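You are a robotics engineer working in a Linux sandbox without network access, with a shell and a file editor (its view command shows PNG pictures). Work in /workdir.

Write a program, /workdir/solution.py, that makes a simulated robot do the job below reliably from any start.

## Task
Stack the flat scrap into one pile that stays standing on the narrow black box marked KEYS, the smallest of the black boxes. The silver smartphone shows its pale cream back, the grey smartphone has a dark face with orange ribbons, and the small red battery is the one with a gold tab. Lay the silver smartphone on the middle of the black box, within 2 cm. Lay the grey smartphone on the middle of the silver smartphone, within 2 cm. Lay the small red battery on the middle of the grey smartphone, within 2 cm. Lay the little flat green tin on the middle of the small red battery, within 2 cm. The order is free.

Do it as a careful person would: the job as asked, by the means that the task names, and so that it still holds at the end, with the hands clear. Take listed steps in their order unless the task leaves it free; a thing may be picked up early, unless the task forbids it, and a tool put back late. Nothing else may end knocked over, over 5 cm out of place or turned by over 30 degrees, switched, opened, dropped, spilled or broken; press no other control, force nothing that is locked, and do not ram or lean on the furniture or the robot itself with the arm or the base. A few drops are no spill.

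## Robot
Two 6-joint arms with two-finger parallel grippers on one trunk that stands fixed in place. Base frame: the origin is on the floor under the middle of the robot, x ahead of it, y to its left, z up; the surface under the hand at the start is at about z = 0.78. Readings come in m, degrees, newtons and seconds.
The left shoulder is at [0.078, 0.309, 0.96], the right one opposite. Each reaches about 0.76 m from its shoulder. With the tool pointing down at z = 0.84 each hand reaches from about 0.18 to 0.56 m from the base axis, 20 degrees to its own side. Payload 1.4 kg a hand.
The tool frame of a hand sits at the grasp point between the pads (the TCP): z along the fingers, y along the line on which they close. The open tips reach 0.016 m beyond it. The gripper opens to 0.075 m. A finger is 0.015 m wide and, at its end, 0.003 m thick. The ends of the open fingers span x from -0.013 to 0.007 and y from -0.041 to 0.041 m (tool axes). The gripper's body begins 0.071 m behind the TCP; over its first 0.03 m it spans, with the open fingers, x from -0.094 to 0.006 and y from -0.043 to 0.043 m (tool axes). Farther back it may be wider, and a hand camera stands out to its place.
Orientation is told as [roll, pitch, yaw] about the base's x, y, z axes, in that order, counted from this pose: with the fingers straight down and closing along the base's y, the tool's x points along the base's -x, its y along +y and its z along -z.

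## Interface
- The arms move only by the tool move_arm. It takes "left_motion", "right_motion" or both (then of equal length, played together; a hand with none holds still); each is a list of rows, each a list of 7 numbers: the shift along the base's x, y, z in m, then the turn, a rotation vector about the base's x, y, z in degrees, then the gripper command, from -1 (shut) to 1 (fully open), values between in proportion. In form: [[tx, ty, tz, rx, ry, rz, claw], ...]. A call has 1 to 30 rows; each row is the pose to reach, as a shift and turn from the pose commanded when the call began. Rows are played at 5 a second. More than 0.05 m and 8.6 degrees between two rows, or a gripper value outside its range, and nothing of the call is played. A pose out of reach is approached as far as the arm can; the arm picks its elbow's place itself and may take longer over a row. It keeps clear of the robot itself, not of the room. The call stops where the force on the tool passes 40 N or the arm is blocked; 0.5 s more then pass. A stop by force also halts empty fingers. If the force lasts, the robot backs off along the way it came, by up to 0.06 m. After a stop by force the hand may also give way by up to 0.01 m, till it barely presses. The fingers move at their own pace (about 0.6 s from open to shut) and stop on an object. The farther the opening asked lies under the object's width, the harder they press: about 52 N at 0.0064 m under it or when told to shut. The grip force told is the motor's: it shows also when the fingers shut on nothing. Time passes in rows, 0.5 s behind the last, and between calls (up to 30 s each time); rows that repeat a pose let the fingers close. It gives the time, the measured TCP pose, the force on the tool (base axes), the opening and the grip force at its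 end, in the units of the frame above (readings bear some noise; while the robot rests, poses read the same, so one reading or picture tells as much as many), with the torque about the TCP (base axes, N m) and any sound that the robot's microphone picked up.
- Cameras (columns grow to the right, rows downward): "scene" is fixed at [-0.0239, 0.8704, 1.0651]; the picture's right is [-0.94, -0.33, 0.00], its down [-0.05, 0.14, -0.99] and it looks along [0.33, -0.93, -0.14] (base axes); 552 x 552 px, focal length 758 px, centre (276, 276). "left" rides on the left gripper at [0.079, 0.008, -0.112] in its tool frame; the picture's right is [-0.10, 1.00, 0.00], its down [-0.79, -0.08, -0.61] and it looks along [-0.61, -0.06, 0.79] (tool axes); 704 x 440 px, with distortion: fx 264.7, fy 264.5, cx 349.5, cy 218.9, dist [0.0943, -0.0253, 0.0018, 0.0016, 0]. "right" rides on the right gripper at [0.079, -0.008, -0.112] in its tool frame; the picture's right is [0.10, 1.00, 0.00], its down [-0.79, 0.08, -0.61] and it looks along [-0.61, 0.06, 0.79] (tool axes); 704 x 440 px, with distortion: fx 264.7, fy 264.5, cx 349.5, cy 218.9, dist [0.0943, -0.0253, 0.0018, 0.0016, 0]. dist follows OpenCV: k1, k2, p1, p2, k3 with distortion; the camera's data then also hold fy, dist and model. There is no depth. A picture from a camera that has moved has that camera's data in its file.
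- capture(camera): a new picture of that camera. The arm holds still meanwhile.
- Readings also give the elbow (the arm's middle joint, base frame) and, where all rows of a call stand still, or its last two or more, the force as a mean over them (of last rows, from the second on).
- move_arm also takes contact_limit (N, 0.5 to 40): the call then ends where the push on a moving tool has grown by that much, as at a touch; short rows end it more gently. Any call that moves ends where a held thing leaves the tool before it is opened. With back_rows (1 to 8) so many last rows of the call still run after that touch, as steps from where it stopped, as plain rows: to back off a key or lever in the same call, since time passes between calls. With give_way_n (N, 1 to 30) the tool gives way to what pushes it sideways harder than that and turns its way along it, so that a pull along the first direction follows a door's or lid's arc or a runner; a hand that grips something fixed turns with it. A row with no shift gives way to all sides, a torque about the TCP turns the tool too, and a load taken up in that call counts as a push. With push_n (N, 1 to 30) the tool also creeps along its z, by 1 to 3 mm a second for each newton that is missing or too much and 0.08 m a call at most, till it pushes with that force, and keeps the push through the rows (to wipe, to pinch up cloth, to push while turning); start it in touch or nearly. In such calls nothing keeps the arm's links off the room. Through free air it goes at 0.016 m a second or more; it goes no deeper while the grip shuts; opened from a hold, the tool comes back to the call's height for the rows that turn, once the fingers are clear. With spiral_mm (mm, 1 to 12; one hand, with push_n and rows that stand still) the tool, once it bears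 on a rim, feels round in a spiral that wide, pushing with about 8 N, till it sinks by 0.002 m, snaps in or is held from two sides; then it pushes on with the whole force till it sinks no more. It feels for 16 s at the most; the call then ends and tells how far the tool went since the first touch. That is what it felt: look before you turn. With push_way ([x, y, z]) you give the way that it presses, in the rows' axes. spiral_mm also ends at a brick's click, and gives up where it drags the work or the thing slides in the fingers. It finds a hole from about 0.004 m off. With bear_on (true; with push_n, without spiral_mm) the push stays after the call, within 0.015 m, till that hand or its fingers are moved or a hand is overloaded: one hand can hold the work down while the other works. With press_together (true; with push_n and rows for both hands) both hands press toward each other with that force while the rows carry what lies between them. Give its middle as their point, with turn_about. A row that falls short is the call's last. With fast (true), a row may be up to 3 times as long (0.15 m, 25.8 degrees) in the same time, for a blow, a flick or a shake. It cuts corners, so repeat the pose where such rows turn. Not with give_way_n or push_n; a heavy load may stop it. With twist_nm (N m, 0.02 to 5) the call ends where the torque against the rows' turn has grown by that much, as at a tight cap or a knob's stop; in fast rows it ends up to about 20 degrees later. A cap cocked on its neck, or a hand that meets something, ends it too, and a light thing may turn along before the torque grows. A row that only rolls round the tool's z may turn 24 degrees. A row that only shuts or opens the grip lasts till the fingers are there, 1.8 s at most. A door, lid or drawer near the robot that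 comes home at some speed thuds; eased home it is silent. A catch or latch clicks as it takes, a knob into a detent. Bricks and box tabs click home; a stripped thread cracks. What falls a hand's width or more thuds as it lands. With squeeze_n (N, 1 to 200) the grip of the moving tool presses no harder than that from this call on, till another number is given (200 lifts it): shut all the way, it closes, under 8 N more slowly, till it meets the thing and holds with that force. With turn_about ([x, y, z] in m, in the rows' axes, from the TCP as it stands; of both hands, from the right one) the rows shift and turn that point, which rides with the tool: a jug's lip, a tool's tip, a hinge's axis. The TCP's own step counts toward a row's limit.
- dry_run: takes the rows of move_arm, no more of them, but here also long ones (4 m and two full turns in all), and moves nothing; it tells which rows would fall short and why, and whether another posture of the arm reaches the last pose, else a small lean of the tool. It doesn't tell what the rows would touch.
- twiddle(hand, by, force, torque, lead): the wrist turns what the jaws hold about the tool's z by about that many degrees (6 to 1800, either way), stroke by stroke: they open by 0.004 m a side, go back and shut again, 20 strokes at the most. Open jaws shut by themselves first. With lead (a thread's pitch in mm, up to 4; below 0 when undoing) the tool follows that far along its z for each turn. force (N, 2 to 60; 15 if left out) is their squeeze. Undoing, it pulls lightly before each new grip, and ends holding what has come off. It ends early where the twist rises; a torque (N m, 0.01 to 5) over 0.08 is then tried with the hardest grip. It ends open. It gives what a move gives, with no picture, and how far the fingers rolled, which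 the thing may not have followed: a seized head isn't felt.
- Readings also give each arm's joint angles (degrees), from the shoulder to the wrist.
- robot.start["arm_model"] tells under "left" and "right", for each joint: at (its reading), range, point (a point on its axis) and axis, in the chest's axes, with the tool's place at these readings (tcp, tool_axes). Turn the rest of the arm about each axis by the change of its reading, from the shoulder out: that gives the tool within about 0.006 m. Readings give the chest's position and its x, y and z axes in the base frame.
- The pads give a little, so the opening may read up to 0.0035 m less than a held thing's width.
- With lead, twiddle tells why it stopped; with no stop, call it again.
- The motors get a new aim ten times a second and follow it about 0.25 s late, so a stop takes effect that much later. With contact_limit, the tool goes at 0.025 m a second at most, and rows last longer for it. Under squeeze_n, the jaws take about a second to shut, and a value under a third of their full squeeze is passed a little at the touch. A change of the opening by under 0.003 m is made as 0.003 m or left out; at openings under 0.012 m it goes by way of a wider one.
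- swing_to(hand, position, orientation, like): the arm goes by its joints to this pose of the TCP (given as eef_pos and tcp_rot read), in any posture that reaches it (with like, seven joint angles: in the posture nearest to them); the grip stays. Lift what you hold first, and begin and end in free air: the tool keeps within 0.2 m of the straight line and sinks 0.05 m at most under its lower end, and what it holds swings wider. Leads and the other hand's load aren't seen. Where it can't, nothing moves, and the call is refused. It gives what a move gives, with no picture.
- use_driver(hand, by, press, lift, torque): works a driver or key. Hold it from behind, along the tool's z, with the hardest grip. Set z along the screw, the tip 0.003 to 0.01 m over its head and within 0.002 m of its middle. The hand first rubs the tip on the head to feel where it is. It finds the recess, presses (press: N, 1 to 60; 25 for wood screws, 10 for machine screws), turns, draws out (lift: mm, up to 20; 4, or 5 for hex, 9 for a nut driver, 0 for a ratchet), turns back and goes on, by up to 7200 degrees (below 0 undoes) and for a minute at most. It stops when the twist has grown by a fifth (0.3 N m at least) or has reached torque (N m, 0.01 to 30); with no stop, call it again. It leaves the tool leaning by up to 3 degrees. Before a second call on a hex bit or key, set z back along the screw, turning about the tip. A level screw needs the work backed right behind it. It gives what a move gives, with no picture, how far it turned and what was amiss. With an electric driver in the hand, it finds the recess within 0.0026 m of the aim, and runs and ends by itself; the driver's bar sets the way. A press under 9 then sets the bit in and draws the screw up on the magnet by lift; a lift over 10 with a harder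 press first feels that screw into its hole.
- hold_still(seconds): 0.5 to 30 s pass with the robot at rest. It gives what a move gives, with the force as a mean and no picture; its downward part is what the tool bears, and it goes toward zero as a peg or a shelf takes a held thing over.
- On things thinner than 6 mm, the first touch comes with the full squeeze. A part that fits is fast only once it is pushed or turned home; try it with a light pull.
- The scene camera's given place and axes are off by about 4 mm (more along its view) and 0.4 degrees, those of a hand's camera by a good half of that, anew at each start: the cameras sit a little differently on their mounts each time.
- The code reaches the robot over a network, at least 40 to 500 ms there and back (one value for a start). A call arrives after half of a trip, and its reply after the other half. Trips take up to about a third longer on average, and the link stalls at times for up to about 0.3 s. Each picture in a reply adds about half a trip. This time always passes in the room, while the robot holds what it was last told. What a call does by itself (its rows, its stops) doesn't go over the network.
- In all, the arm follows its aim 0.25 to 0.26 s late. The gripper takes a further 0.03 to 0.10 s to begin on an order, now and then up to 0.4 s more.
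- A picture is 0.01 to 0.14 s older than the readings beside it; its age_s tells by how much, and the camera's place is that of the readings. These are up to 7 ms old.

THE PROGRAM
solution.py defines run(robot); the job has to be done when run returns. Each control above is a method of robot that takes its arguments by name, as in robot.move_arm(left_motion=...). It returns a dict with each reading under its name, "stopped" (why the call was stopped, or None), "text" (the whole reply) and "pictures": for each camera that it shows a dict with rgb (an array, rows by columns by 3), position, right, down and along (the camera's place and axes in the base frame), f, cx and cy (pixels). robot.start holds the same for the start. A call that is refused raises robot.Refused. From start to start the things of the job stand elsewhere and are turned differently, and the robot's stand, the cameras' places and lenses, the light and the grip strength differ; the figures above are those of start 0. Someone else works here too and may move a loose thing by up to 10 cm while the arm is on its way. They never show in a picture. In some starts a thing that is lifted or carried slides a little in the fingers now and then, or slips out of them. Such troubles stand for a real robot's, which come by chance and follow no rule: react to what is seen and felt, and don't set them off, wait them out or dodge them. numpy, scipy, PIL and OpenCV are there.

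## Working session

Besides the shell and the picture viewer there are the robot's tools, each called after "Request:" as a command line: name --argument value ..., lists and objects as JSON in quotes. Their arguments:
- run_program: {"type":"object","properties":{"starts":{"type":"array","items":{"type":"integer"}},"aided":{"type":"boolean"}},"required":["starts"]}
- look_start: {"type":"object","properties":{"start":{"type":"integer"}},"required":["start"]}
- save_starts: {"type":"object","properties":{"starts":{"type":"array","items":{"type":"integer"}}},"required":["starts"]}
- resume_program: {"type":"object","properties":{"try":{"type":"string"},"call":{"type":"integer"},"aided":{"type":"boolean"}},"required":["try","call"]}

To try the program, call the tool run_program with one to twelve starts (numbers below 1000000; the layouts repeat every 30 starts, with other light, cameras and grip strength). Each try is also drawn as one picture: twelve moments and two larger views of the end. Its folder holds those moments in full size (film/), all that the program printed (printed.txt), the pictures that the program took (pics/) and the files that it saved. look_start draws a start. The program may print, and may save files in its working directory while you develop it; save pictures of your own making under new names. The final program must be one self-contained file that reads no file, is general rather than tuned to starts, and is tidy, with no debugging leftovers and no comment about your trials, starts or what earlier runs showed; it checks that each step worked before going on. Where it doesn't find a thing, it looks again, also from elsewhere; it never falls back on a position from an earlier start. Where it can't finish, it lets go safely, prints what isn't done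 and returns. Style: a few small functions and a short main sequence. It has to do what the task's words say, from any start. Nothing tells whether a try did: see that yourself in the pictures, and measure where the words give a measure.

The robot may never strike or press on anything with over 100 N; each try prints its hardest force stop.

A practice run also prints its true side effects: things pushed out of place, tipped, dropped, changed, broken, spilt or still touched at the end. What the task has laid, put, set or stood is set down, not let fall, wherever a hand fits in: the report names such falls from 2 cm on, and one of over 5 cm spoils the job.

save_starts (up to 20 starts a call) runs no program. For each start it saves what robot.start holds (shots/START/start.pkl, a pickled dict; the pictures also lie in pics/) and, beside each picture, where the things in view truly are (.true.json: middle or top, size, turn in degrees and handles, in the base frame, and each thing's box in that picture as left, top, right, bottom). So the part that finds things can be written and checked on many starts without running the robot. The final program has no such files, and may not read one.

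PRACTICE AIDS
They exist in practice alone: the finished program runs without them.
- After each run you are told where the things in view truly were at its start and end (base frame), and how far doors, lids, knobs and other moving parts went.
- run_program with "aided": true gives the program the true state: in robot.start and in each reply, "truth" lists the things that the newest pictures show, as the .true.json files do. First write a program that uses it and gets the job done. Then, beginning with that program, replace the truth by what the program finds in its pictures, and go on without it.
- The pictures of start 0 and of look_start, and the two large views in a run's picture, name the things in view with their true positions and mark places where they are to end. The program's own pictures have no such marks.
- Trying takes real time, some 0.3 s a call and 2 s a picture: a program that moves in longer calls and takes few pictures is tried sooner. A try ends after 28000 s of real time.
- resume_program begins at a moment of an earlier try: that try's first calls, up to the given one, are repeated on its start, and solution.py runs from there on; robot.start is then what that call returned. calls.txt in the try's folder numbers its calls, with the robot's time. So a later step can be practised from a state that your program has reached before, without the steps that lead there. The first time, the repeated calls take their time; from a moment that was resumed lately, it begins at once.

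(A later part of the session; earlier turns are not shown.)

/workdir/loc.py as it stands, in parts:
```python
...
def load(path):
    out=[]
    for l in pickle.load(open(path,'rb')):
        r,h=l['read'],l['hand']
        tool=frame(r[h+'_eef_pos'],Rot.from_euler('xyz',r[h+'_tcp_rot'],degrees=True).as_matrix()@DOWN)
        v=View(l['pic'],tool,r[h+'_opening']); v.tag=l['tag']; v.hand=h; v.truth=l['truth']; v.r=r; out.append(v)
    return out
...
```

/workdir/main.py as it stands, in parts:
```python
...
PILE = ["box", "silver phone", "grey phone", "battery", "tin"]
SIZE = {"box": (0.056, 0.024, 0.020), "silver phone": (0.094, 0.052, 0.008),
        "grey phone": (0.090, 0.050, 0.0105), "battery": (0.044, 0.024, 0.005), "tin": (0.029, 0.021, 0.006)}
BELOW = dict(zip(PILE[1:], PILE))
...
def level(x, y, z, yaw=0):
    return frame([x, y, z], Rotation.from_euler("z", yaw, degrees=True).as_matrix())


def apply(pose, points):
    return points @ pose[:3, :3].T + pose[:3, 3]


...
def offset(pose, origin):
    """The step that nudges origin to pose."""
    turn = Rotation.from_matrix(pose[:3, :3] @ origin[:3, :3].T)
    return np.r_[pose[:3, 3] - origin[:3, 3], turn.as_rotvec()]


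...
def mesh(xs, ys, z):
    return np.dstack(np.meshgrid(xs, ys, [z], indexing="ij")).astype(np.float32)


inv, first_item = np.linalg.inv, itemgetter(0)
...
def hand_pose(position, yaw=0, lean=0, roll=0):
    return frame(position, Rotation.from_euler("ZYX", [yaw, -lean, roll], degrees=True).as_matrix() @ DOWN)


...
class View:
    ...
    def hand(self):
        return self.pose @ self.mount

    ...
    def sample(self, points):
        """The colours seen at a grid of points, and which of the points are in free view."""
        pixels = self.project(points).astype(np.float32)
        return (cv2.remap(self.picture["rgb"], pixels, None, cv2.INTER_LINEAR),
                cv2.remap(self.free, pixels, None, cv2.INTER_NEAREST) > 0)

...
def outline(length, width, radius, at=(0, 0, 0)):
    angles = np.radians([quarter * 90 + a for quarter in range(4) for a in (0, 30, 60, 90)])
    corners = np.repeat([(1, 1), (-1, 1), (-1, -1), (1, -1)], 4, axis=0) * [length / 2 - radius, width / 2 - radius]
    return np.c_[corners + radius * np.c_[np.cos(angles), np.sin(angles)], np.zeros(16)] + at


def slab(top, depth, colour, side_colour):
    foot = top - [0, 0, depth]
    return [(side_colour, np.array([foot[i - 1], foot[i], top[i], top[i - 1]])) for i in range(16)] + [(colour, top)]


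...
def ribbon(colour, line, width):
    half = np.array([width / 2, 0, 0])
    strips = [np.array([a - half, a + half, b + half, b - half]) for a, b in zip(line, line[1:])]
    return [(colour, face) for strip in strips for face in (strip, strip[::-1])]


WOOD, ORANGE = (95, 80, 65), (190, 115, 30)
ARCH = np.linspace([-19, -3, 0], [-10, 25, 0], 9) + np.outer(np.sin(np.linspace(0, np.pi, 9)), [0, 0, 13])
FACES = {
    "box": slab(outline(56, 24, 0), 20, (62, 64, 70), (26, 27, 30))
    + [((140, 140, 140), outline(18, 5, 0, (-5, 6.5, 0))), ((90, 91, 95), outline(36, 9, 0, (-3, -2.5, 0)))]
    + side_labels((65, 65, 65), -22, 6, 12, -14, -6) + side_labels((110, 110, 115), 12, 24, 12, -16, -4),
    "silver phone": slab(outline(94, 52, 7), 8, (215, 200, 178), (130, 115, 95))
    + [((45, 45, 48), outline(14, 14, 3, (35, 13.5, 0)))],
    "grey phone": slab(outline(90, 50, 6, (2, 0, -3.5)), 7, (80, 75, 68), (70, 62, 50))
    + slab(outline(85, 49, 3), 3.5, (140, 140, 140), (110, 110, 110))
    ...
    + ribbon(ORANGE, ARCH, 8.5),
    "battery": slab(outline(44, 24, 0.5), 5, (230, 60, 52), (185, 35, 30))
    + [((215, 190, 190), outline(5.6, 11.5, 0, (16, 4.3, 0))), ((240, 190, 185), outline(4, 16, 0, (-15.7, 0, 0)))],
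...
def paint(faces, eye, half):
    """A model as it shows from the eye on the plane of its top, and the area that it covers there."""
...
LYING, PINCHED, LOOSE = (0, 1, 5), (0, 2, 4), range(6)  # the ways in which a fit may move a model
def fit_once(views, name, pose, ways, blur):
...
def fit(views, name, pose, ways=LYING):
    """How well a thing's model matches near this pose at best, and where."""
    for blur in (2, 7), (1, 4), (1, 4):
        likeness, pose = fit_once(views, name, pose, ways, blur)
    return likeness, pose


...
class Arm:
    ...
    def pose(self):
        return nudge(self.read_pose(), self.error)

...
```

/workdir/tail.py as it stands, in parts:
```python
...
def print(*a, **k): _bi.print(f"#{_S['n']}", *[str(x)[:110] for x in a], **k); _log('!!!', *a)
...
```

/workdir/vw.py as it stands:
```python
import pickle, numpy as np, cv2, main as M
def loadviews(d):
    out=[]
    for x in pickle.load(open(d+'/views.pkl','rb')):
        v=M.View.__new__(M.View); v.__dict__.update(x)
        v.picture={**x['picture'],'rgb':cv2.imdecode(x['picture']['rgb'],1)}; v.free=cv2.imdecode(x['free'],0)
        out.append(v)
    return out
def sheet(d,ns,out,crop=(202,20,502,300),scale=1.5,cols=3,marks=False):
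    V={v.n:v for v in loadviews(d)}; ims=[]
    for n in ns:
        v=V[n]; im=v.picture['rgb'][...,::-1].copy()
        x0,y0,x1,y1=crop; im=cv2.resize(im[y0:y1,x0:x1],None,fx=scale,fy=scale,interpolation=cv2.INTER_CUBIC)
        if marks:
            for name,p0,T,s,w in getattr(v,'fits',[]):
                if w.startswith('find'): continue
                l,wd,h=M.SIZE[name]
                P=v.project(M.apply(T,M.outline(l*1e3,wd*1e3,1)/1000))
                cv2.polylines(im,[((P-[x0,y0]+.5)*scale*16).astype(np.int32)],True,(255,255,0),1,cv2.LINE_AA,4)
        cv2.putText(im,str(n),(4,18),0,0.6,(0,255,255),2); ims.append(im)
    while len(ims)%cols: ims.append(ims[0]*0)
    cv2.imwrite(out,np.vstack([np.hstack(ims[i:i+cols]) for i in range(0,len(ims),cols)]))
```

View /workdir/viz/a.png

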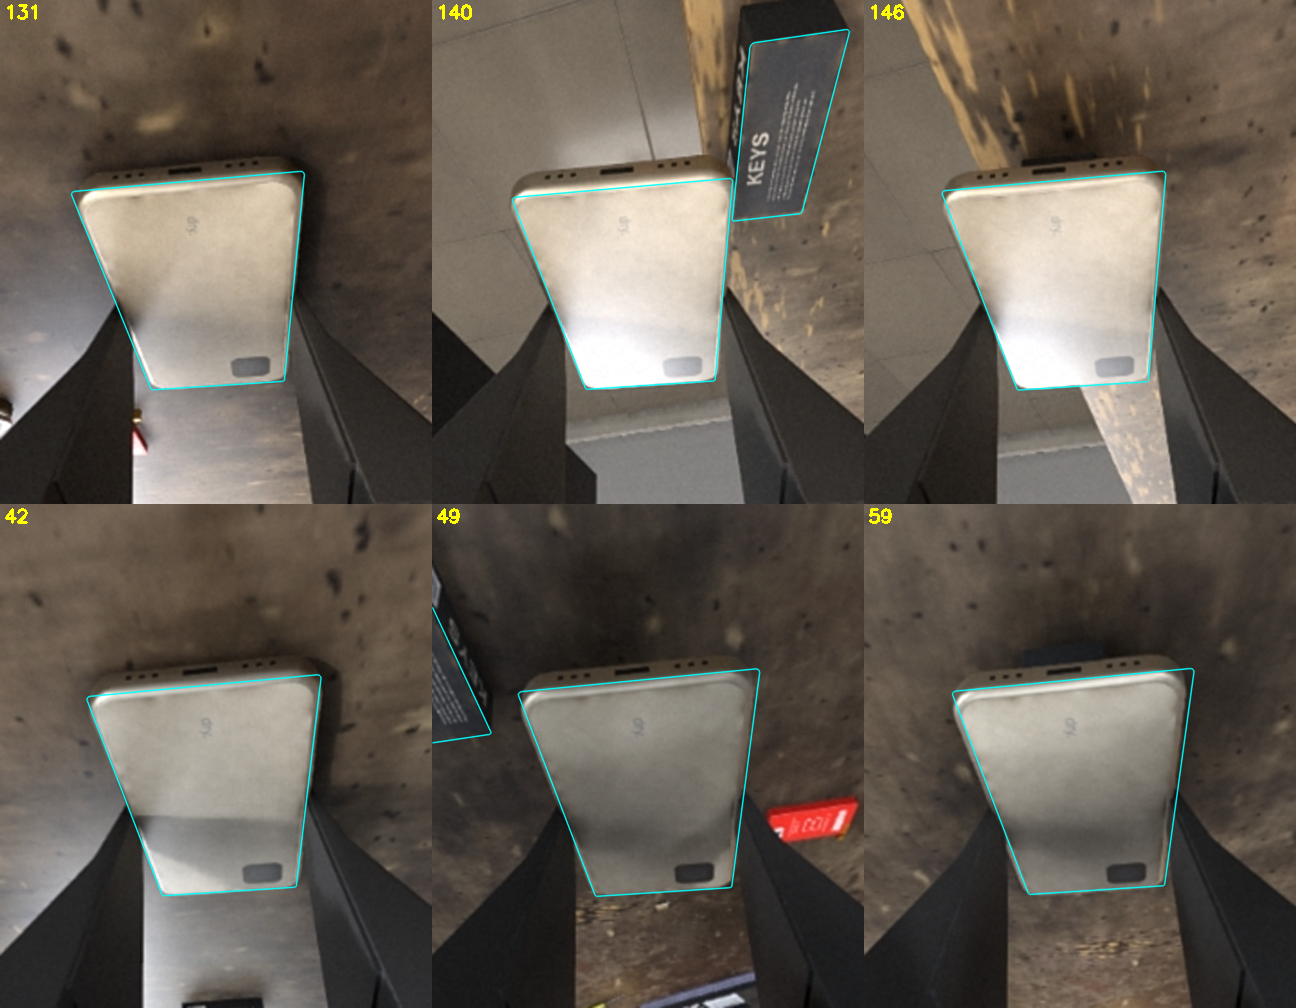

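```bash
cd /workdir && cat kin.py | head -60; ls shots/0 shots/0/pics 2>/dev/null; python - <<'E'
import json,glob
for s in (0,1,3,27):
    f=glob.glob(f'shots/{s}/**/*scene*.true.json',recursive=True)[0]
    d=json.load(open(f))
    d=d if isinstance(d,list) else d.get('things',d)
    for t in d:
        if any(k in json.dumps(t) for k in ('phone','batter','tin','spares')): print(s,json.dumps(t)[:260])
E
```

```text
import numpy as np, pickle, json
from scipy.spatial.transform import Rotation as Rot
from scipy.optimize import least_squares
DOWN=np.diag([-1.,1,-1])
class Kin:
    def __init__(s,start,h):
        m=start['arm_model'][h]; s.idx=[i for i in range(7) if np.any(m['axis'][i])]
        s.at=np.array(m['at'])[s.idx]; s.rng=np.array(m['range'])[s.idx]
        s.pt=np.array(m['point'])[s.idx]+start['chest position']; s.ax=np.array(m['axis'])[s.idx]
        s.ax/=np.linalg.norm(s.ax,axis=1)[:,None]
        s.p=np.array(m['tcp'])+start['chest position']; s.R=Rot.from_matrix(np.array(m['tool_axes']).T).as_matrix()
    def fk(s,q):
        Rs=Rot.from_rotvec(s.ax*np.radians(q-s.at)[:,None]).as_matrix()
        p,R=s.p,s.R
        for i in range(5,-1,-1):
            p=s.pt[i]+Rs[i]@(p-s.pt[i]); R=Rs[i]@R
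        return p,R
    def ik(s,p,R,q0=None):
        def f(q):
            a,b=s.fk(q); return np.r_[(a-p)*1000,Rot.from_matrix(b@R.T).as_rotvec(degrees=True)*3]
        q0=s.at if q0 is None else q0
        r=least_squares(f,np.clip(q0,s.rng[:,0]+1,s.rng[:,1]-1),bounds=(s.rng[:,0],s.rng[:,1]),max_nfev=40)
        return r.x,np.linalg.norm(r.fun)
def ori(yaw,lean=0):
    return Rot.from_euler('ZY',[yaw,-lean],degrees=True).as_matrix()@DOWN
def things(s):
    th={}
    for c in ['right','left','scene']:
        for t in json.load(open(f'shots/{s}/pics/000_{c}.true.json'))['things']:
            n=t['name']
            if n=='old smartphone': n='silver' if t['size'][0]>0.092 else 'grey'
            n={'spares box':'box','small scrap battery':'battery','solder wick tin':'tin'}.get(n,n)
            th[n]=t
    return th
if __name__=='__main__':
    st=pickle.load(open('shots/0/start.pkl','rb'))
    K={h:Kin(st,h) for h in['left','right']}
    print(K['right'].fk(np.array([30.1, 28.1, 76.4, 75.1, 89.8, 29.8])))
    k=K['right']
    for lean in [0,10,20,30]:
      for yaw in [0,45,90,-90]:
        out=[]
        for z in [0.796,0.86]:
            ok=[r for r in np.arange(0.1,0.75,0.01) if k.ik(np.array([0.06+r,-0.3,z]),ori(yaw,lean),np.array([0,50,60,60,90,-yaw]))[1]<1]
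            out.append((round(min(ok),2),round(max(ok),2)) if ok else None)
        print(lean,yaw,out)
    for r in [0.2,0.3,0.4,0.45,0.5,0.52]:
        print(r,k.ik(np.array([0.06+r,-0.3,0.796]),ori(0))[0].round(1))
shots/0:
pics
start.pkl

shots/0/pics:
000_left.json
000_left.png
000_left.true.json
000_right.json
000_right.png
000_right.true.json
000_scene.json
000_scene.png
000_scene.true.json
0 {"name": "old smartphone", "centre": [0.424, 0.093, 0.784], "size": [0.094, 0.052, 0.008], "yaw": -90.0, "tilt": 0, "foot_top_z": [0.78, 0.788], "box": [95, 386, 170, 418]}
0 {"name": "spares box", "centre": [0.29, -0.064, 0.79], "size": [0.056, 0.024, 0.02], "yaw": -162.0, "tilt": 0, "foot_top_z": [0.78, 0.8], "box": [260, 364, 302, 383]}
0 {"name": "old smartphone", "centre": [0.32, -0.17, 0.783], "size": [0.09, 0.05, 0.007], "yaw": -90.0, "tilt": 0, "foot_top_z": [0.78, 0.787], "box": [259, 352, 309, 365]}
0 {"name": "small scrap battery", "centre": [0.417, -0.003, 0.782], "size": [0.044, 0.024, 0.005], "yaw": -90.0, "tilt": 0, "foot_top_z": [0.78, 0.785], "box": [155, 375, 190, 389]}
0 {"name": "solder wick tin", "centre": [0.46, -0.043, 0.783], "size": [0.029, 0.021, 0.006], "yaw": 133.0, "tilt": 0, "foot_top_z": [0.78, 0.786], "box": [150, 366, 170, 376]}
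0 {"name": "phone display", "centre": [0.32, -0.168, 0.795], "size": [0.085, 0.049, 0.017], "yaw": -93.0, "tilt": 0, "foot_top_z": [0.787, 0.804], "box": [258, 344, 309, 364]}
1 {"name": "old smartphone", "centre": [0.48, 0.202, 0.784], "size": [0.094, 0.052, 0.008], "yaw": -90.0, "tilt": 0, "foot_top_z": [0.78, 0.788], "box": [373, 303, 424, 325]}
1 {"name": "spares box", "centre": [0.462, -0.022, 0.79], "size": [0.056, 0.024, 0.02], "yaw": -178.0, "tilt": 0, "foot_top_z": [0.78, 0.8], "box": [300, 334, 343, 359]}
1 {"name": "old smartphone", "centre": [0.42, -0.17, 0.783], "size": [0.09, 0.05, 0.007], "yaw": -90.0, "tilt": 0, "foot_top_z": [0.78, 0.787], "box": [200, 369, 270, 394]}
1 {"name": "small scrap battery", "centre": [0.587, 0.125, 0.782], "size": [0.044, 0.024, 0.005], "yaw": -90.0, "tilt": 0, "foot_top_z": [0.78, 0.785], "box": [431, 332, 461, 346]}
1 {"name": "solder wick tin", "centre": [0.544, -0.195, 0.783], "size": [0.029, 0.021, 0.006], "yaw": -166.0, "tilt": 0, "foot_top_z": [0.78, 0.786], "box": [294, 398, 323, 413]}
1 {"name": "phone display", "centre": [0.42, -0.168, 0.795], "size": [0.085, 0.049, 0.017], "yaw": -93.0, "tilt": 0, "foot_top_z": [0.787, 0.804], "box": [201, 358, 271, 388]}
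3 {"name": "old smartphone", "centre": [0.347, 0.037, 0.784], "size": [0.094, 0.052, 0.008], "yaw": -90.0, "tilt": 0, "foot_top_z": [0.78, 0.788], "box": [376, 418, 499, 460]}
3 {"name": "spares box", "centre": [0.26, -0.185, 0.79], "size": [0.056, 0.024, 0.02], "yaw": -89.0, "tilt": 0, "foot_top_z": [0.78, 0.8], "box": [145, 390, 207, 424]}
3 {"name": "old smartphone", "centre": [0.32, -0.22, 0.783], "size": [0.09, 0.05, 0.007], "yaw": -90.0, "tilt": 0, "foot_top_z": [0.78, 0.787], "box": [80, 433, 193, 468]}
3 {"name": "small scrap battery", "centre": [0.412, 0.007, 0.782], "size": [0.044, 0.024, 0.005], "yaw": -90.0, "tilt": 0, "foot_top_z": [0.78, 0.785], "box": [398, 469, 466, 494]}
3 {"name": "solder wick tin", "centre": [0.413, -0.068, 0.783], "size": [0.029, 0.021, 0.006], "yaw": 0.0, "tilt": 0, "foot_top_z": [0.78, 0.786], "box": [319, 475, 355, 504]}
3 {"name": "phone display", "centre": [0.32, -0.218, 0.795], "size": [0.085, 0.049, 0.017], "yaw": -93.0, "tilt": 0, "foot_top_z": [0.787, 0.804], "box": [84, 424, 190, 459]}
27 {"name": "old smartphone", "centre": [0.493, 0.093, 0.784], "size": [0.094, 0.052, 0.008], "yaw": -90.0, "tilt": 0, "foot_top_z": [0.78, 0.788], "box": [444, 328, 500, 371]}
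27 {"name": "spares box", "centre": [0.312, -0.157, 0.79], "size": [0.056, 0.024, 0.02], "yaw": 81.0, "tilt": 0, "foot_top_z": [0.78, 0.8], "box": [222, 384, 274, 431]}
27 {"name": "old smartphone", "centre": [0.37, -0.17, 0.783], "size": [0.09, 0.05, 0.007], "yaw": -90.0, "tilt": 0, "foot_top_z": [0.78, 0.787], "box": [252, 405, 335, 468]}
27 {"name": "small scrap battery", "centre": [0.435, -0.007, 0.782], "size": [0.044, 0.024, 0.005], "yaw": -90.0, "tilt": 0, "foot_top_z": [0.78, 0.785], "box": [390, 363, 425, 387]}
27 {"name": "solder wick tin", "centre": [0.413, -0.06, 0.783], "size": [0.029, 0.021, 0.006], "yaw": 4.0, "tilt": 0, "foot_top_z": [0.78, 0.786], "box": [357, 382, 388, 401]}
27 {"name": "phone display", "centre": [0.37, -0.168, 0.795], "size": [0.085, 0.049, 0.017], "yaw": -93.0, "tilt": 0, "foot_top_z": [0.787, 0.804], "box": [253, 401, 337, 460]}
```

```bash
cd /workdir && export OMP_NUM_THREADS=1 OPENBLAS_NUM_THREADS=1 && cat > data.py <<'E'
import glob,numpy as np,main as M,vw
def cases(name,dirs):
    """(run, view, pose, who): single-view cases with a trusted start pose."""
    out=[]
    for d in dirs:
        rel=None
        for v in vw.loadviews(d):
            for n,p0,T,s,w in getattr(v,'fits',[]):
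                if n!=name or 'find_all' in w: continue
                if w.startswith('pick'): rel=M.inv(v.hand())@T
                if w.startswith('watch'): T=v.hand()@rel
                if s>0.45: out.append((d[5:],v,T,w.split('<')[0]+'<'+w.split('<')[-1]))
                break
    return out
E
python - <<'E'
import data,main as M,numpy as np,cv2,glob
C=data.cases('grey phone',sorted(glob.glob('runs/00[89]_*')))
print(len(C))
half=np.array([62,40]); grid=M.mesh(np.arange(-62,63,1/3),np.arange(-40,41,1/3),0)/1000
ims=[]
for d,v,T,w in C[::4][:10]:
    s,T=M.fit([v],'grey phone',T)
    im=v.sample(M.apply(T,grid))[0][...,::-1].copy()
    rgb,_=M.paint(M.FACES['grey phone'],M.apply(M.inv(T),v.pose[:3,3])*1000,half)
    m=cv2.resize(rgb[...,::-1],im.shape[1::-1])
    cv2.putText(im,f'{d[4:]} {v.n} {s:.2f}',(2,14),0,0.5,(0,255,255),1)
    ims.append(np.vstack([im,m]) if len(ims)<5 else im)
while len(ims)<10: ims.append(ims[-1]*0)
cv2.imwrite('viz/a.png',np.vstack([np.hstack(ims[:5]),np.hstack(ims[5:])]))
E
```

```text
52
```

View /workdir/viz/a.png

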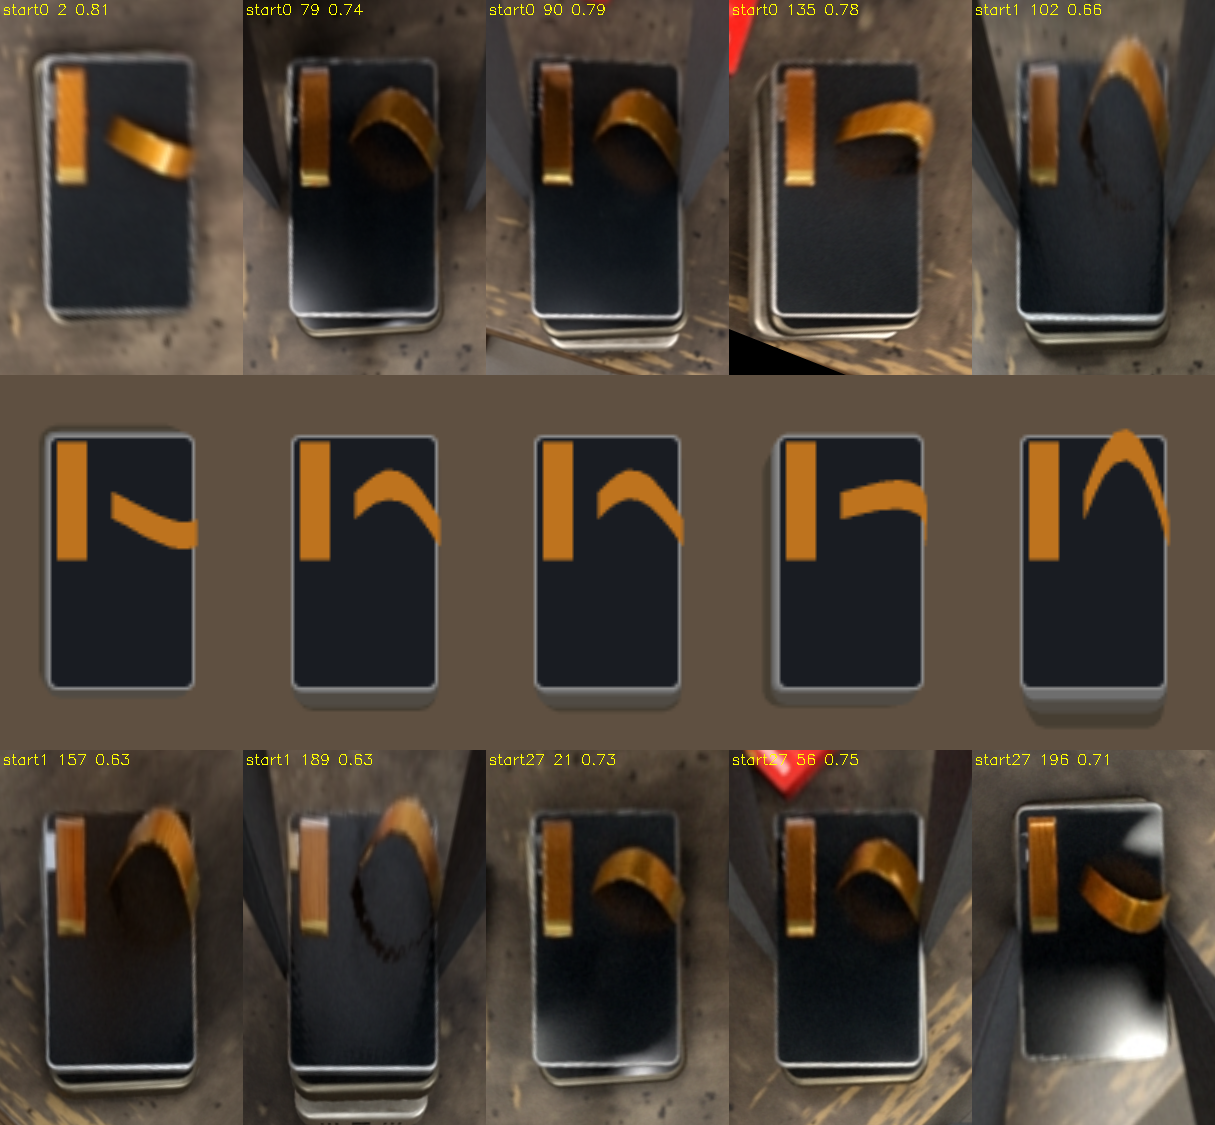

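```bash
cd /workdir && export OMP_NUM_THREADS=1 OPENBLAS_NUM_THREADS=1 && cat > tune_grey.py <<'E'
import data,main as M,numpy as np,glob
from multiprocessing import Pool
from main import *
C=[c for c in data.cases('grey phone',sorted(glob.glob('runs/00[89]_*'))) if c[1].n>13]
C=[(d,v,T@level(0,0,-0.001),w) for d,v,T,w in C]
M.SIZE['grey phone']=(0.09,0.05,0.0095)
P=dict(bx=(2,.7),by=(0,.7),rim=(150,25),side=(80,15),inner=(35,10),rw=(1.5,.5),t=(1.5,.5),drim=(140,25),dside=(130,25),dw=(1.2,.3),face=(28,8),
 rx=(-20.5,.7),ry=(-16.4,.5),rz=(1,.7),rl=(39,1),rwid=(9.6,.7),org=(1,.15),con=(1,.15),ax=(-14.5,.7),ay=(11,.7),adx=(4.5,.7),ady=(14,.7),ah=(13,.7),aw=(8.5,.7),arch=(.8,.15),round=(.5,.25),az=(0,1))
def faces(p):
    g=lambda v,c=(1,1,1): tuple(float(np.clip(v*x,0,255)) for x in c)
    body=level(p['bx'],p['by'],-2.5,3)
    a=np.linspace(0,np.pi,9); u=p['round']*-np.cos(a)+(1-p['round'])*np.linspace(-1,1,9)
    arch=np.c_[p['ax']+p['adx']*u,p['ay']+p['ady']*u,p['az']+p['ah']*np.sin(a)]
    return (slab(apply(body,outline(90,50,6)),7,g(p['rim'],(1,.94,.82)),g(p['side'],(1,.9,.75)))+[(g(p['inner']),apply(body,outline(90-2*p['rw'],50-2*p['rw'],5)))]
     +slab(outline(85,49,3),p['t'],g(p['drim']),g(p['dside']))+[(g(p['face'],(.9,1,1.2)),outline(85-2*p['dw'],49-2*p['dw'],2)),
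     (g(p['org'],(190,115,30)),outline(p['rl'],p['rwid'],0,(p['rx'],p['ry'],p['rz']))),(g(p['con'],(200,170,70)),outline(4,p['rwid'],0,(p['rx']+p['rl']/2-2,p['ry'],p['rz'])))]+ribbon(g(p['arch'],(190,115,30)),arch,p['aw']))
def score(p):
    M.FACES['grey phone']=faces(p)
    return np.array([fit_once([v],'grey phone',T,LYING,(1,4))[0] for d,v,T,w in C])
if __name__=='__main__':
    p={k:v[0] for k,v in P.items()}
    M.FACES['grey phone']=faces(p); C=[(d,v,fit([v],'grey phone',T)[1],w) for d,v,T,w in C]
    best=score(p); print(best.mean(),best.min(),flush=True)
    with Pool(2) as pool:
        for it in range(4):
            for k,(v,s) in P.items():
                c=[p|{k:p[k]+d*s} for d in(-1,1)]
                for q,r in zip(c,pool.map(score,c)):
                    if r.mean()>best.mean()+2e-4: p,best=q,r
            print(it,best.mean().round(3),best.min().round(3),{k:round(v,2) for k,v in p.items()},flush=True)
E
time python tune_grey.py
```

```text
0.7159929 0.5678629
0 0.754 0.594 {'bx': 2.7, 'by': 0, 'rim': 150, 'side': 65, 'inner': 35, 'rw': 1.5, 't': 2.0, 'drim': 165, 'dside': 155, 'dw': 1.2, 'face': 36, 'rx': -19.8, 'ry': -15.9, 'rz': 0.3, 'rl': 39, 'rwid': 9.6, 'org': 1, 'con': 1, 'ax': -15.2, 'ay': 11.7, 'adx': 4.5, 'ady': 13.3, 'ah': 13.7, 'aw': 9.2, 'arch': 0.95, 'round': 0.5, 'az': 0}
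1 0.767 0.618 {'bx': 2.7, 'by': 0, 'rim': 150, 'side': 65, 'inner': 35, 'rw': 1.5, 't': 2.0, 'drim': 165, 'dside': 180, 'dw': 1.2, 'face': 36, 'rx': -20.5, 'ry': -15.9, 'rz': -0.4, 'rl': 39, 'rwid': 9.6, 'org': 1, 'con': 1, 'ax': -15.2, 'ay': 11.0, 'adx': 3.8, 'ady': 13.3, 'ah': 14.4, 'aw': 9.9, 'arch': 0.95, 'round': 0.25, 'az': 0}
2 0.769 0.615 {'bx': 2.7, 'by': 0, 'rim': 150, 'side': 65, 'inner': 35, 'rw': 1.5, 't': 2.0, 'drim': 165, 'dside': 205, 'dw': 1.2, 'face': 44, 'rx': -20.5, 'ry': -15.9, 'rz': -0.4, 'rl': 39, 'rwid': 9.6, 'org': 1, 'con': 1, 'ax': -15.2, 'ay': 11.0, 'adx': 3.8, 'ady': 13.3, 'ah': 14.4, 'aw': 10.6, 'arch': 0.95, 'round': 0.25, 'az': 0}
3 0.769 0.615 {'bx': 2.7, 'by': 0, 'rim': 150, 'side': 65, 'inner': 35, 'rw': 1.5, 't': 2.0, 'drim': 165, 'dside': 230, 'dw': 1.2, 'face': 44, 'rx': -20.5, 'ry': -15.9, 'rz': -0.4, 'rl': 39, 'rwid': 9.6, 'org': 1, 'con': 1, 'ax': -15.2, 'ay': 11.0, 'adx': 3.8, 'ady': 13.3, 'ah': 14.4, 'aw': 10.6, 'arch': 0.95, 'round': 0.25, 'az': 0}
real	1m49.255s
user	3m25.897s
sys	0m0.506s
```

```bash
cd /workdir && export OMP_NUM_THREADS=1 OPENBLAS_NUM_THREADS=1 && cp main.py main_v2.py && python - <<'E'
import re
s=open('main.py').read()
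s=s.replace('"grey phone": (0.090, 0.050, 0.0105)','"grey phone": (0.090, 0.050, 0.0095)')
old=s[s.index('    "grey phone": slab(outline(90'):s.index('    "battery": slab(')]
new='''    "grey phone": slab(apply(BODY, outline(90, 50, 6)), 7, (150, 141, 123), (65, 58, 49))
    + [((35, 35, 35), apply(BODY, outline(87, 47, 5)))] + slab(outline(85, 49, 3), 2, (165, 165, 165), (200, 200, 200))
    + [((35, 39, 46), outline(82.5, 46.5, 2)), (ORANGE, outline(39, 9.6, 0, (-20.5, -16, 0)))]
    + ribbon(ORANGE, ARCH, 10),
'''
s=s.replace(old,new)
s=s.replace('''ARCH = np.linspace([-19, -3, 0], [-10, 25, 0], 9) + np.outer(np.sin(np.linspace(0, np.pi, 9)), [0, 0, 13])''','''BODY = level(2.5, 0, -2.5, 3)  # of the grey phone, under its loose display
ARCH = np.linspace([-19, -2.5, 0], [-11, 24.5, 0], 9) + np.outer(np.sin(np.linspace(0, np.pi, 9)), [0, 0, 14.5])''')
open('main.py','w').write(s)
E
python - <<'E'
import data,main as M,numpy as np,glob
np.set_printoptions(precision=1,suppress=True)
U=np.array([1e3]*3+[57.3]*3)
for name in M.PILE[1:3]:
    for d,v,T,w in data.cases(name,sorted(glob.glob('runs/00[89]_*'))):
        if not w.startswith('watch'): continue
        if name=='grey phone': T=T@M.level(0,0,-0.001)
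        o=[]
        for ways in M.LYING,M.PINCHED,(0,1,4,5):
            s,P=M.fit([v],name,T,ways); o.append(f"{s:.2f}{(M.offset(M.inv(T)@P,np.eye(4))*U)[list(ways)]}")
        print(name[:4],d[4:],v.n,*o)
E
```

```text
silv start1 49 0.80[-2.3 -2.8 -0. ] 0.57[-8.5  5.1  2.2] 0.83[-2.8 -2.8 -0.7  0. ]
silv start1 54 0.76[-2.  -2.8 -0.2] 0.41[-7.2  3.9  2.3] 0.75[-2.7 -2.8 -0.2 -0.1]
silv start1 59 0.77[-1.8 -3.1 -0.1] 0.41[-8.7  5.5  3.2] 0.78[-2.4 -3.  -0.4 -0. ]
silv start27 140 0.59[0.3 1.9 0.6] 0.48[ 6.4 -5.8 -2.1] 0.51[3.7 2.  3.  0.4]
silv start27 143 0.61[0.5 2.2 0.6] 0.49[ 6.9 -5.6 -3.8] 0.59[ 0.8  2.3 -0.8  0.7]
silv start27 146 0.63[0.2 1.7 0.4] 0.56[ 5.4 -4.6 -3.2] 0.61[ 0.5  1.8 -0.8  0.4]
silv start3 48 0.74[ 0.  -1.9  1.3] 0.67[ 0.3  1.1 -0.7] 0.74[ 0.  -1.8 -0.1  1.2]
silv start3 51 0.80[ 0.3 -1.4  0.7] 0.74[-0.1 -0.9  0.6] 0.80[ 0.3 -1.3  0.1  0.6]
silv start3 54 0.80[ 0.6 -1.1  0.6] 0.75[ 0.5 -0.3  0.1] 0.80[ 0.6 -1.1 -0.   0.6]
grey start1 109 0.68[ 0.2 -0.2  0.3] 0.74[ 2.7  2.3 -0.3] 0.71[-0.7 -0.1  1.8  0.1]
grey start1 180 0.70[ 0.1 -0.   0.2] 0.72[ 2.2  1.9 -0.8] 0.70[-0.4 -0.   1.1  0.1]
grey start1 184 0.71[-0.7  0.2  0.4] 0.75[ 2.6  2.9 -1.3] 0.71[-1.2  0.3  1.2  0.3]
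grey start1 189 0.71[-0.6  0.3  0.4] 0.74[ 2.1  2.4 -1. ] 0.72[-1.   0.3  1.   0.3]
grey start27 53 0.81[-1.2  0.3  0.5] 0.81[-1.8 -1.3  0.3] 0.81[-1.1  0.3 -1.1  0.6]
grey start27 56 0.82[-1.4  0.2  0.6] 0.82[-1.6 -0.6  0.3] 0.82[-1.3  0.2 -0.5  0.7]
grey start27 205 0.75[-0.7 -1.5  0.4] 0.64[-1.5  1.6  2.1] 0.75[-0.8 -1.4  0.8  0.6]
grey start27 208 0.80[-0.7 -1.6  0.5] 0.65[-3.2  4.8  4. ] 0.81[-0.7 -1.5  0.5  0.6]
grey start27 213 0.80[-0.8 -1.1  0.5] 0.71[-2.4  3.2  3.1] 0.80[-0.8 -1.1  0.7  0.5]
grey start3 117 0.62[-0.6 -1.9 -0.7] 0.46[10.7  4.8 -4.9] 0.62[-0.6 -1.9  0.1 -0.7]
grey start3 120 0.65[-0.3 -1.7 -0.7] 0.50[ 7.9  3.6 -3.2] 0.66[-0.4 -1.7  0.2 -0.7]
grey start3 124 0.64[-0.1 -1.9 -0.6] 0.47[ 9.4  4.2 -4. ] 0.65[-0.1 -1.9  0.  -0.7]
```

```bash
cd /workdir && export OMP_NUM_THREADS=1 OPENBLAS_NUM_THREADS=1 && sed -i 's/rel=M.inv(v.hand())@T/rel=M.inv(v.pose)@T/; s/T=v.hand()@rel/T=v.pose@rel/' data.py && python - <<'E'
import vw,main as M,numpy as np,copy
V=vw.loadviews('runs/009_start27')[:6]
def cover(poses,z):
    xs=np.arange(0.22,0.67,0.03); ys=np.arange(-0.39,0.40,0.06)
    g=M.mesh(xs,ys,z); n=np.zeros(g.shape[:2],int); d=np.full(g.shape[:2],9.)
    for side,v0 in((-1,V[0]),(1,V[3])):
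        for x,y,h,lean in poses:
            v=copy.copy(v0); v.pose=M.hand_pose([x,y*side,h],0,lean)@M.inv(v.mount)
            s=v.sample(g)[1]; n+=s; d=np.where(s,np.minimum(d,np.linalg.norm(g-v.pose[:3,3],axis=2)),d)
    print('z',z)
    for i,x in enumerate(xs): print(f'{x:.2f}',' '.join(f'{n[i,j]}/{d[i,j]*100:2.0f}' if n[i,j] else '  - ' for j in range(len(ys))))
cover([(0.32,0.05,0.97,0),(0.44,0.13,0.96,10),(0.30,0.24,0.98,0)],0.825)
cover([(0.27,0.06,0.97,0),(0.43,0.13,0.96,10),(0.27,0.24,0.98,0)],0.825)
cover([(0.27,0.06,0.97,0),(0.43,0.13,0.96,10),(0.27,0.24,0.98,0)],0.785)
E
```

```text
z 0.825
0.22   -    -  1/27 1/27 1/28 1/31 2/34 2/34 1/31 1/29 1/27 1/27   -    - 
0.25 1/30 1/28 1/27 2/27 3/27 3/26 4/26 4/26 3/26 3/27 2/27 1/27 1/28 1/31
0.28 1/31 1/29 2/27 3/28 3/28 4/26 4/26 4/26 3/26 3/28 3/28 2/28 1/29 1/31
0.31 1/32 2/29 3/28 3/28 3/28 4/27 4/27 4/27 4/27 3/28 3/29 3/28 2/29 1/32
0.34 1/33 2/30 3/29 3/30 3/29 4/28 4/28 4/28 4/28 3/29 3/30 3/29 2/31 1/33
0.37 1/34 3/32 3/31 3/31 3/30 5/29 5/29 5/29 5/29 3/30 3/31 3/31 2/32 1/34
0.40 2/35 2/41 4/27 4/25 4/24 6/24 5/26 5/26 6/24 4/24 4/25 4/27 2/41 1/35
0.43 2/37 3/31 4/28 5/26 4/25 5/25 5/27 6/27 5/25 4/25 5/26 4/28 3/32 2/37
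0.46 3/36 3/32 4/29 5/27 5/26 4/26 6/28 6/28 4/27 5/26 5/27 4/29 3/32 3/36
0.49 3/37 3/33 5/30 5/28 4/27 4/28 5/30 5/30 4/28 4/28 5/29 5/31 3/34 3/37
0.52 2/39 3/35 4/32 4/30 3/29 4/30 4/31 4/31 3/30 3/29 3/30 4/32 2/35 2/39
0.55 2/40 2/37 3/34 2/43 2/31 3/32 3/35 3/35 3/32 3/31 2/43 3/34 2/37 2/40
0.58 2/42 2/38 2/36 1/48 2/33 2/34 1/37 1/37 2/34 2/33 1/48 2/36 2/38 2/42
0.61 1/43 2/40 2/38 1/50 2/35 2/36   -    -  2/36 2/36 1/50 1/54 2/40 1/44
0.64 2/45 2/42 1/56 1/51 2/38 2/38   -    -  2/38 2/38 1/51 1/56 2/42 1/46
0.67 2/47 1/62 1/57 1/53 2/40 1/40 1/42 1/42 1/40 2/40 2/41 1/57 1/62 2/48
z 0.825
0.22 1/30 1/28 2/27 3/27 3/27 3/26 4/26 4/26 3/26 3/27 3/27 2/27 1/28 1/31
0.25 1/31 2/29 2/27 3/28 3/28 4/26 4/27 4/27 3/27 3/28 3/28 2/28 2/29 1/31
0.28 1/32 2/29 3/28 3/28 3/28 4/27 4/27 4/28 4/27 3/29 3/29 3/28 2/29 1/32
0.31 1/33 2/30 3/29 3/30 3/30 4/28 4/29 4/29 4/29 3/30 3/30 3/29 2/31 1/33
0.34 2/34 3/32 3/31 3/31 3/31 4/30 3/30 3/30 4/30 3/31 3/31 3/31 3/32 2/34
0.37 2/35 2/41 3/32 3/32 2/38 6/24 5/26 5/26 6/24 2/38 3/32 3/32 2/41 2/35
0.40 3/37 3/31 4/27 5/25 3/24 4/25 5/26 5/26 4/25 3/24 5/25 4/28 3/31 3/37
0.43 3/36 3/32 4/28 4/26 4/25 4/26 5/27 6/27 4/26 4/25 4/26 4/29 3/32 3/36
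0.46 3/36 3/33 5/30 4/27 4/26 4/27 5/29 5/29 4/27 4/27 4/28 4/30 3/33 2/37
0.49 2/38 2/34 2/31 3/29 3/28 4/28 4/30 4/30 3/29 3/28 3/29 2/31 2/34 2/38
0.52 2/39 2/35 3/33 3/31 2/30 2/30 2/32 2/32 3/30 3/30 2/43 2/33 2/36 2/39
0.55 1/41 1/37 2/34 1/47 2/32 2/32 1/36 1/36 2/32 2/32 1/47 2/35 1/37 1/41
0.58 1/42 2/39 2/36 1/49 2/34 2/34 1/38 1/38 2/34 2/34 1/49 2/37 2/39 1/42
0.61 1/44 2/41 1/54 1/50 2/36 2/37   -    -  2/37 2/36 1/50 1/55 2/41 1/44
0.64 2/46 2/43 1/56 1/52 2/39 1/39 1/40   -  1/39 2/39 1/52 1/56 2/43 2/46
0.67 2/48 1/62 1/58 1/54 2/41 1/41 1/42 1/42 1/41 2/41 2/42 1/58 1/62 2/48
z 0.785
0.22 1/34 2/32 3/31 3/31 3/31 4/30 4/30 4/30 4/30 3/31 3/31 2/31 2/32 1/34
0.25 1/34 2/32 3/31 3/32 3/31 4/30 4/31 4/31 4/31 3/32 3/32 3/31 2/32 1/35
0.28 2/35 2/33 3/32 3/32 4/32 4/31 4/31 4/31 4/31 4/32 3/32 3/32 2/33 2/35
0.31 2/36 3/34 3/33 3/33 4/33 4/32 4/32 4/32 4/32 4/33 3/33 3/33 3/34 2/36
0.34 2/37 3/35 3/34 4/34 4/34 4/33 4/33 4/34 4/33 4/34 4/34 3/34 3/35 2/37
0.37 3/38 2/43 3/36 4/36 3/37 5/35 5/29 6/30 5/35 3/37 4/36 3/36 2/44 3/38
0.40 3/40 3/34 4/31 5/29 5/28 4/28 6/30 6/30 4/28 5/28 5/29 4/31 2/45 3/40
0.43 4/38 3/35 5/32 5/30 5/29 4/29 6/31 6/31 4/29 5/29 4/30 5/32 3/35 4/38
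0.46 3/39 3/36 5/33 5/31 4/30 4/30 5/32 5/32 4/30 4/30 5/31 5/33 3/36 3/39
0.49 3/40 4/37 5/34 4/32 4/31 4/32 4/33 4/33 4/32 4/32 4/32 4/34 4/37 3/40
0.52 2/42 3/38 4/36 4/34 4/33 4/33 4/35 4/35 4/33 4/33 4/34 4/36 2/38 2/42
0.55 2/43 2/40 3/37 2/47 3/35 3/35 3/39 3/39 3/35 4/35 2/48 3/37 3/40 2/43
0.58 2/45 3/41 3/39 1/51 2/37 2/37 1/40 1/40 2/37 2/37 1/51 3/39 3/42 2/45
0.61 2/46 2/43 2/41 1/52 2/39 2/39 1/40   -  2/39 2/39 1/52 2/41 2/43 2/46
0.64 2/48 2/45 1/58 1/54 2/41 2/41 1/42 1/43 2/41 2/41 2/42 1/58 2/45 2/48
0.67 2/50 2/47 1/59 2/44 2/43 1/44 1/45 1/45 1/44 2/43 2/44 1/60 2/48 2/50
```

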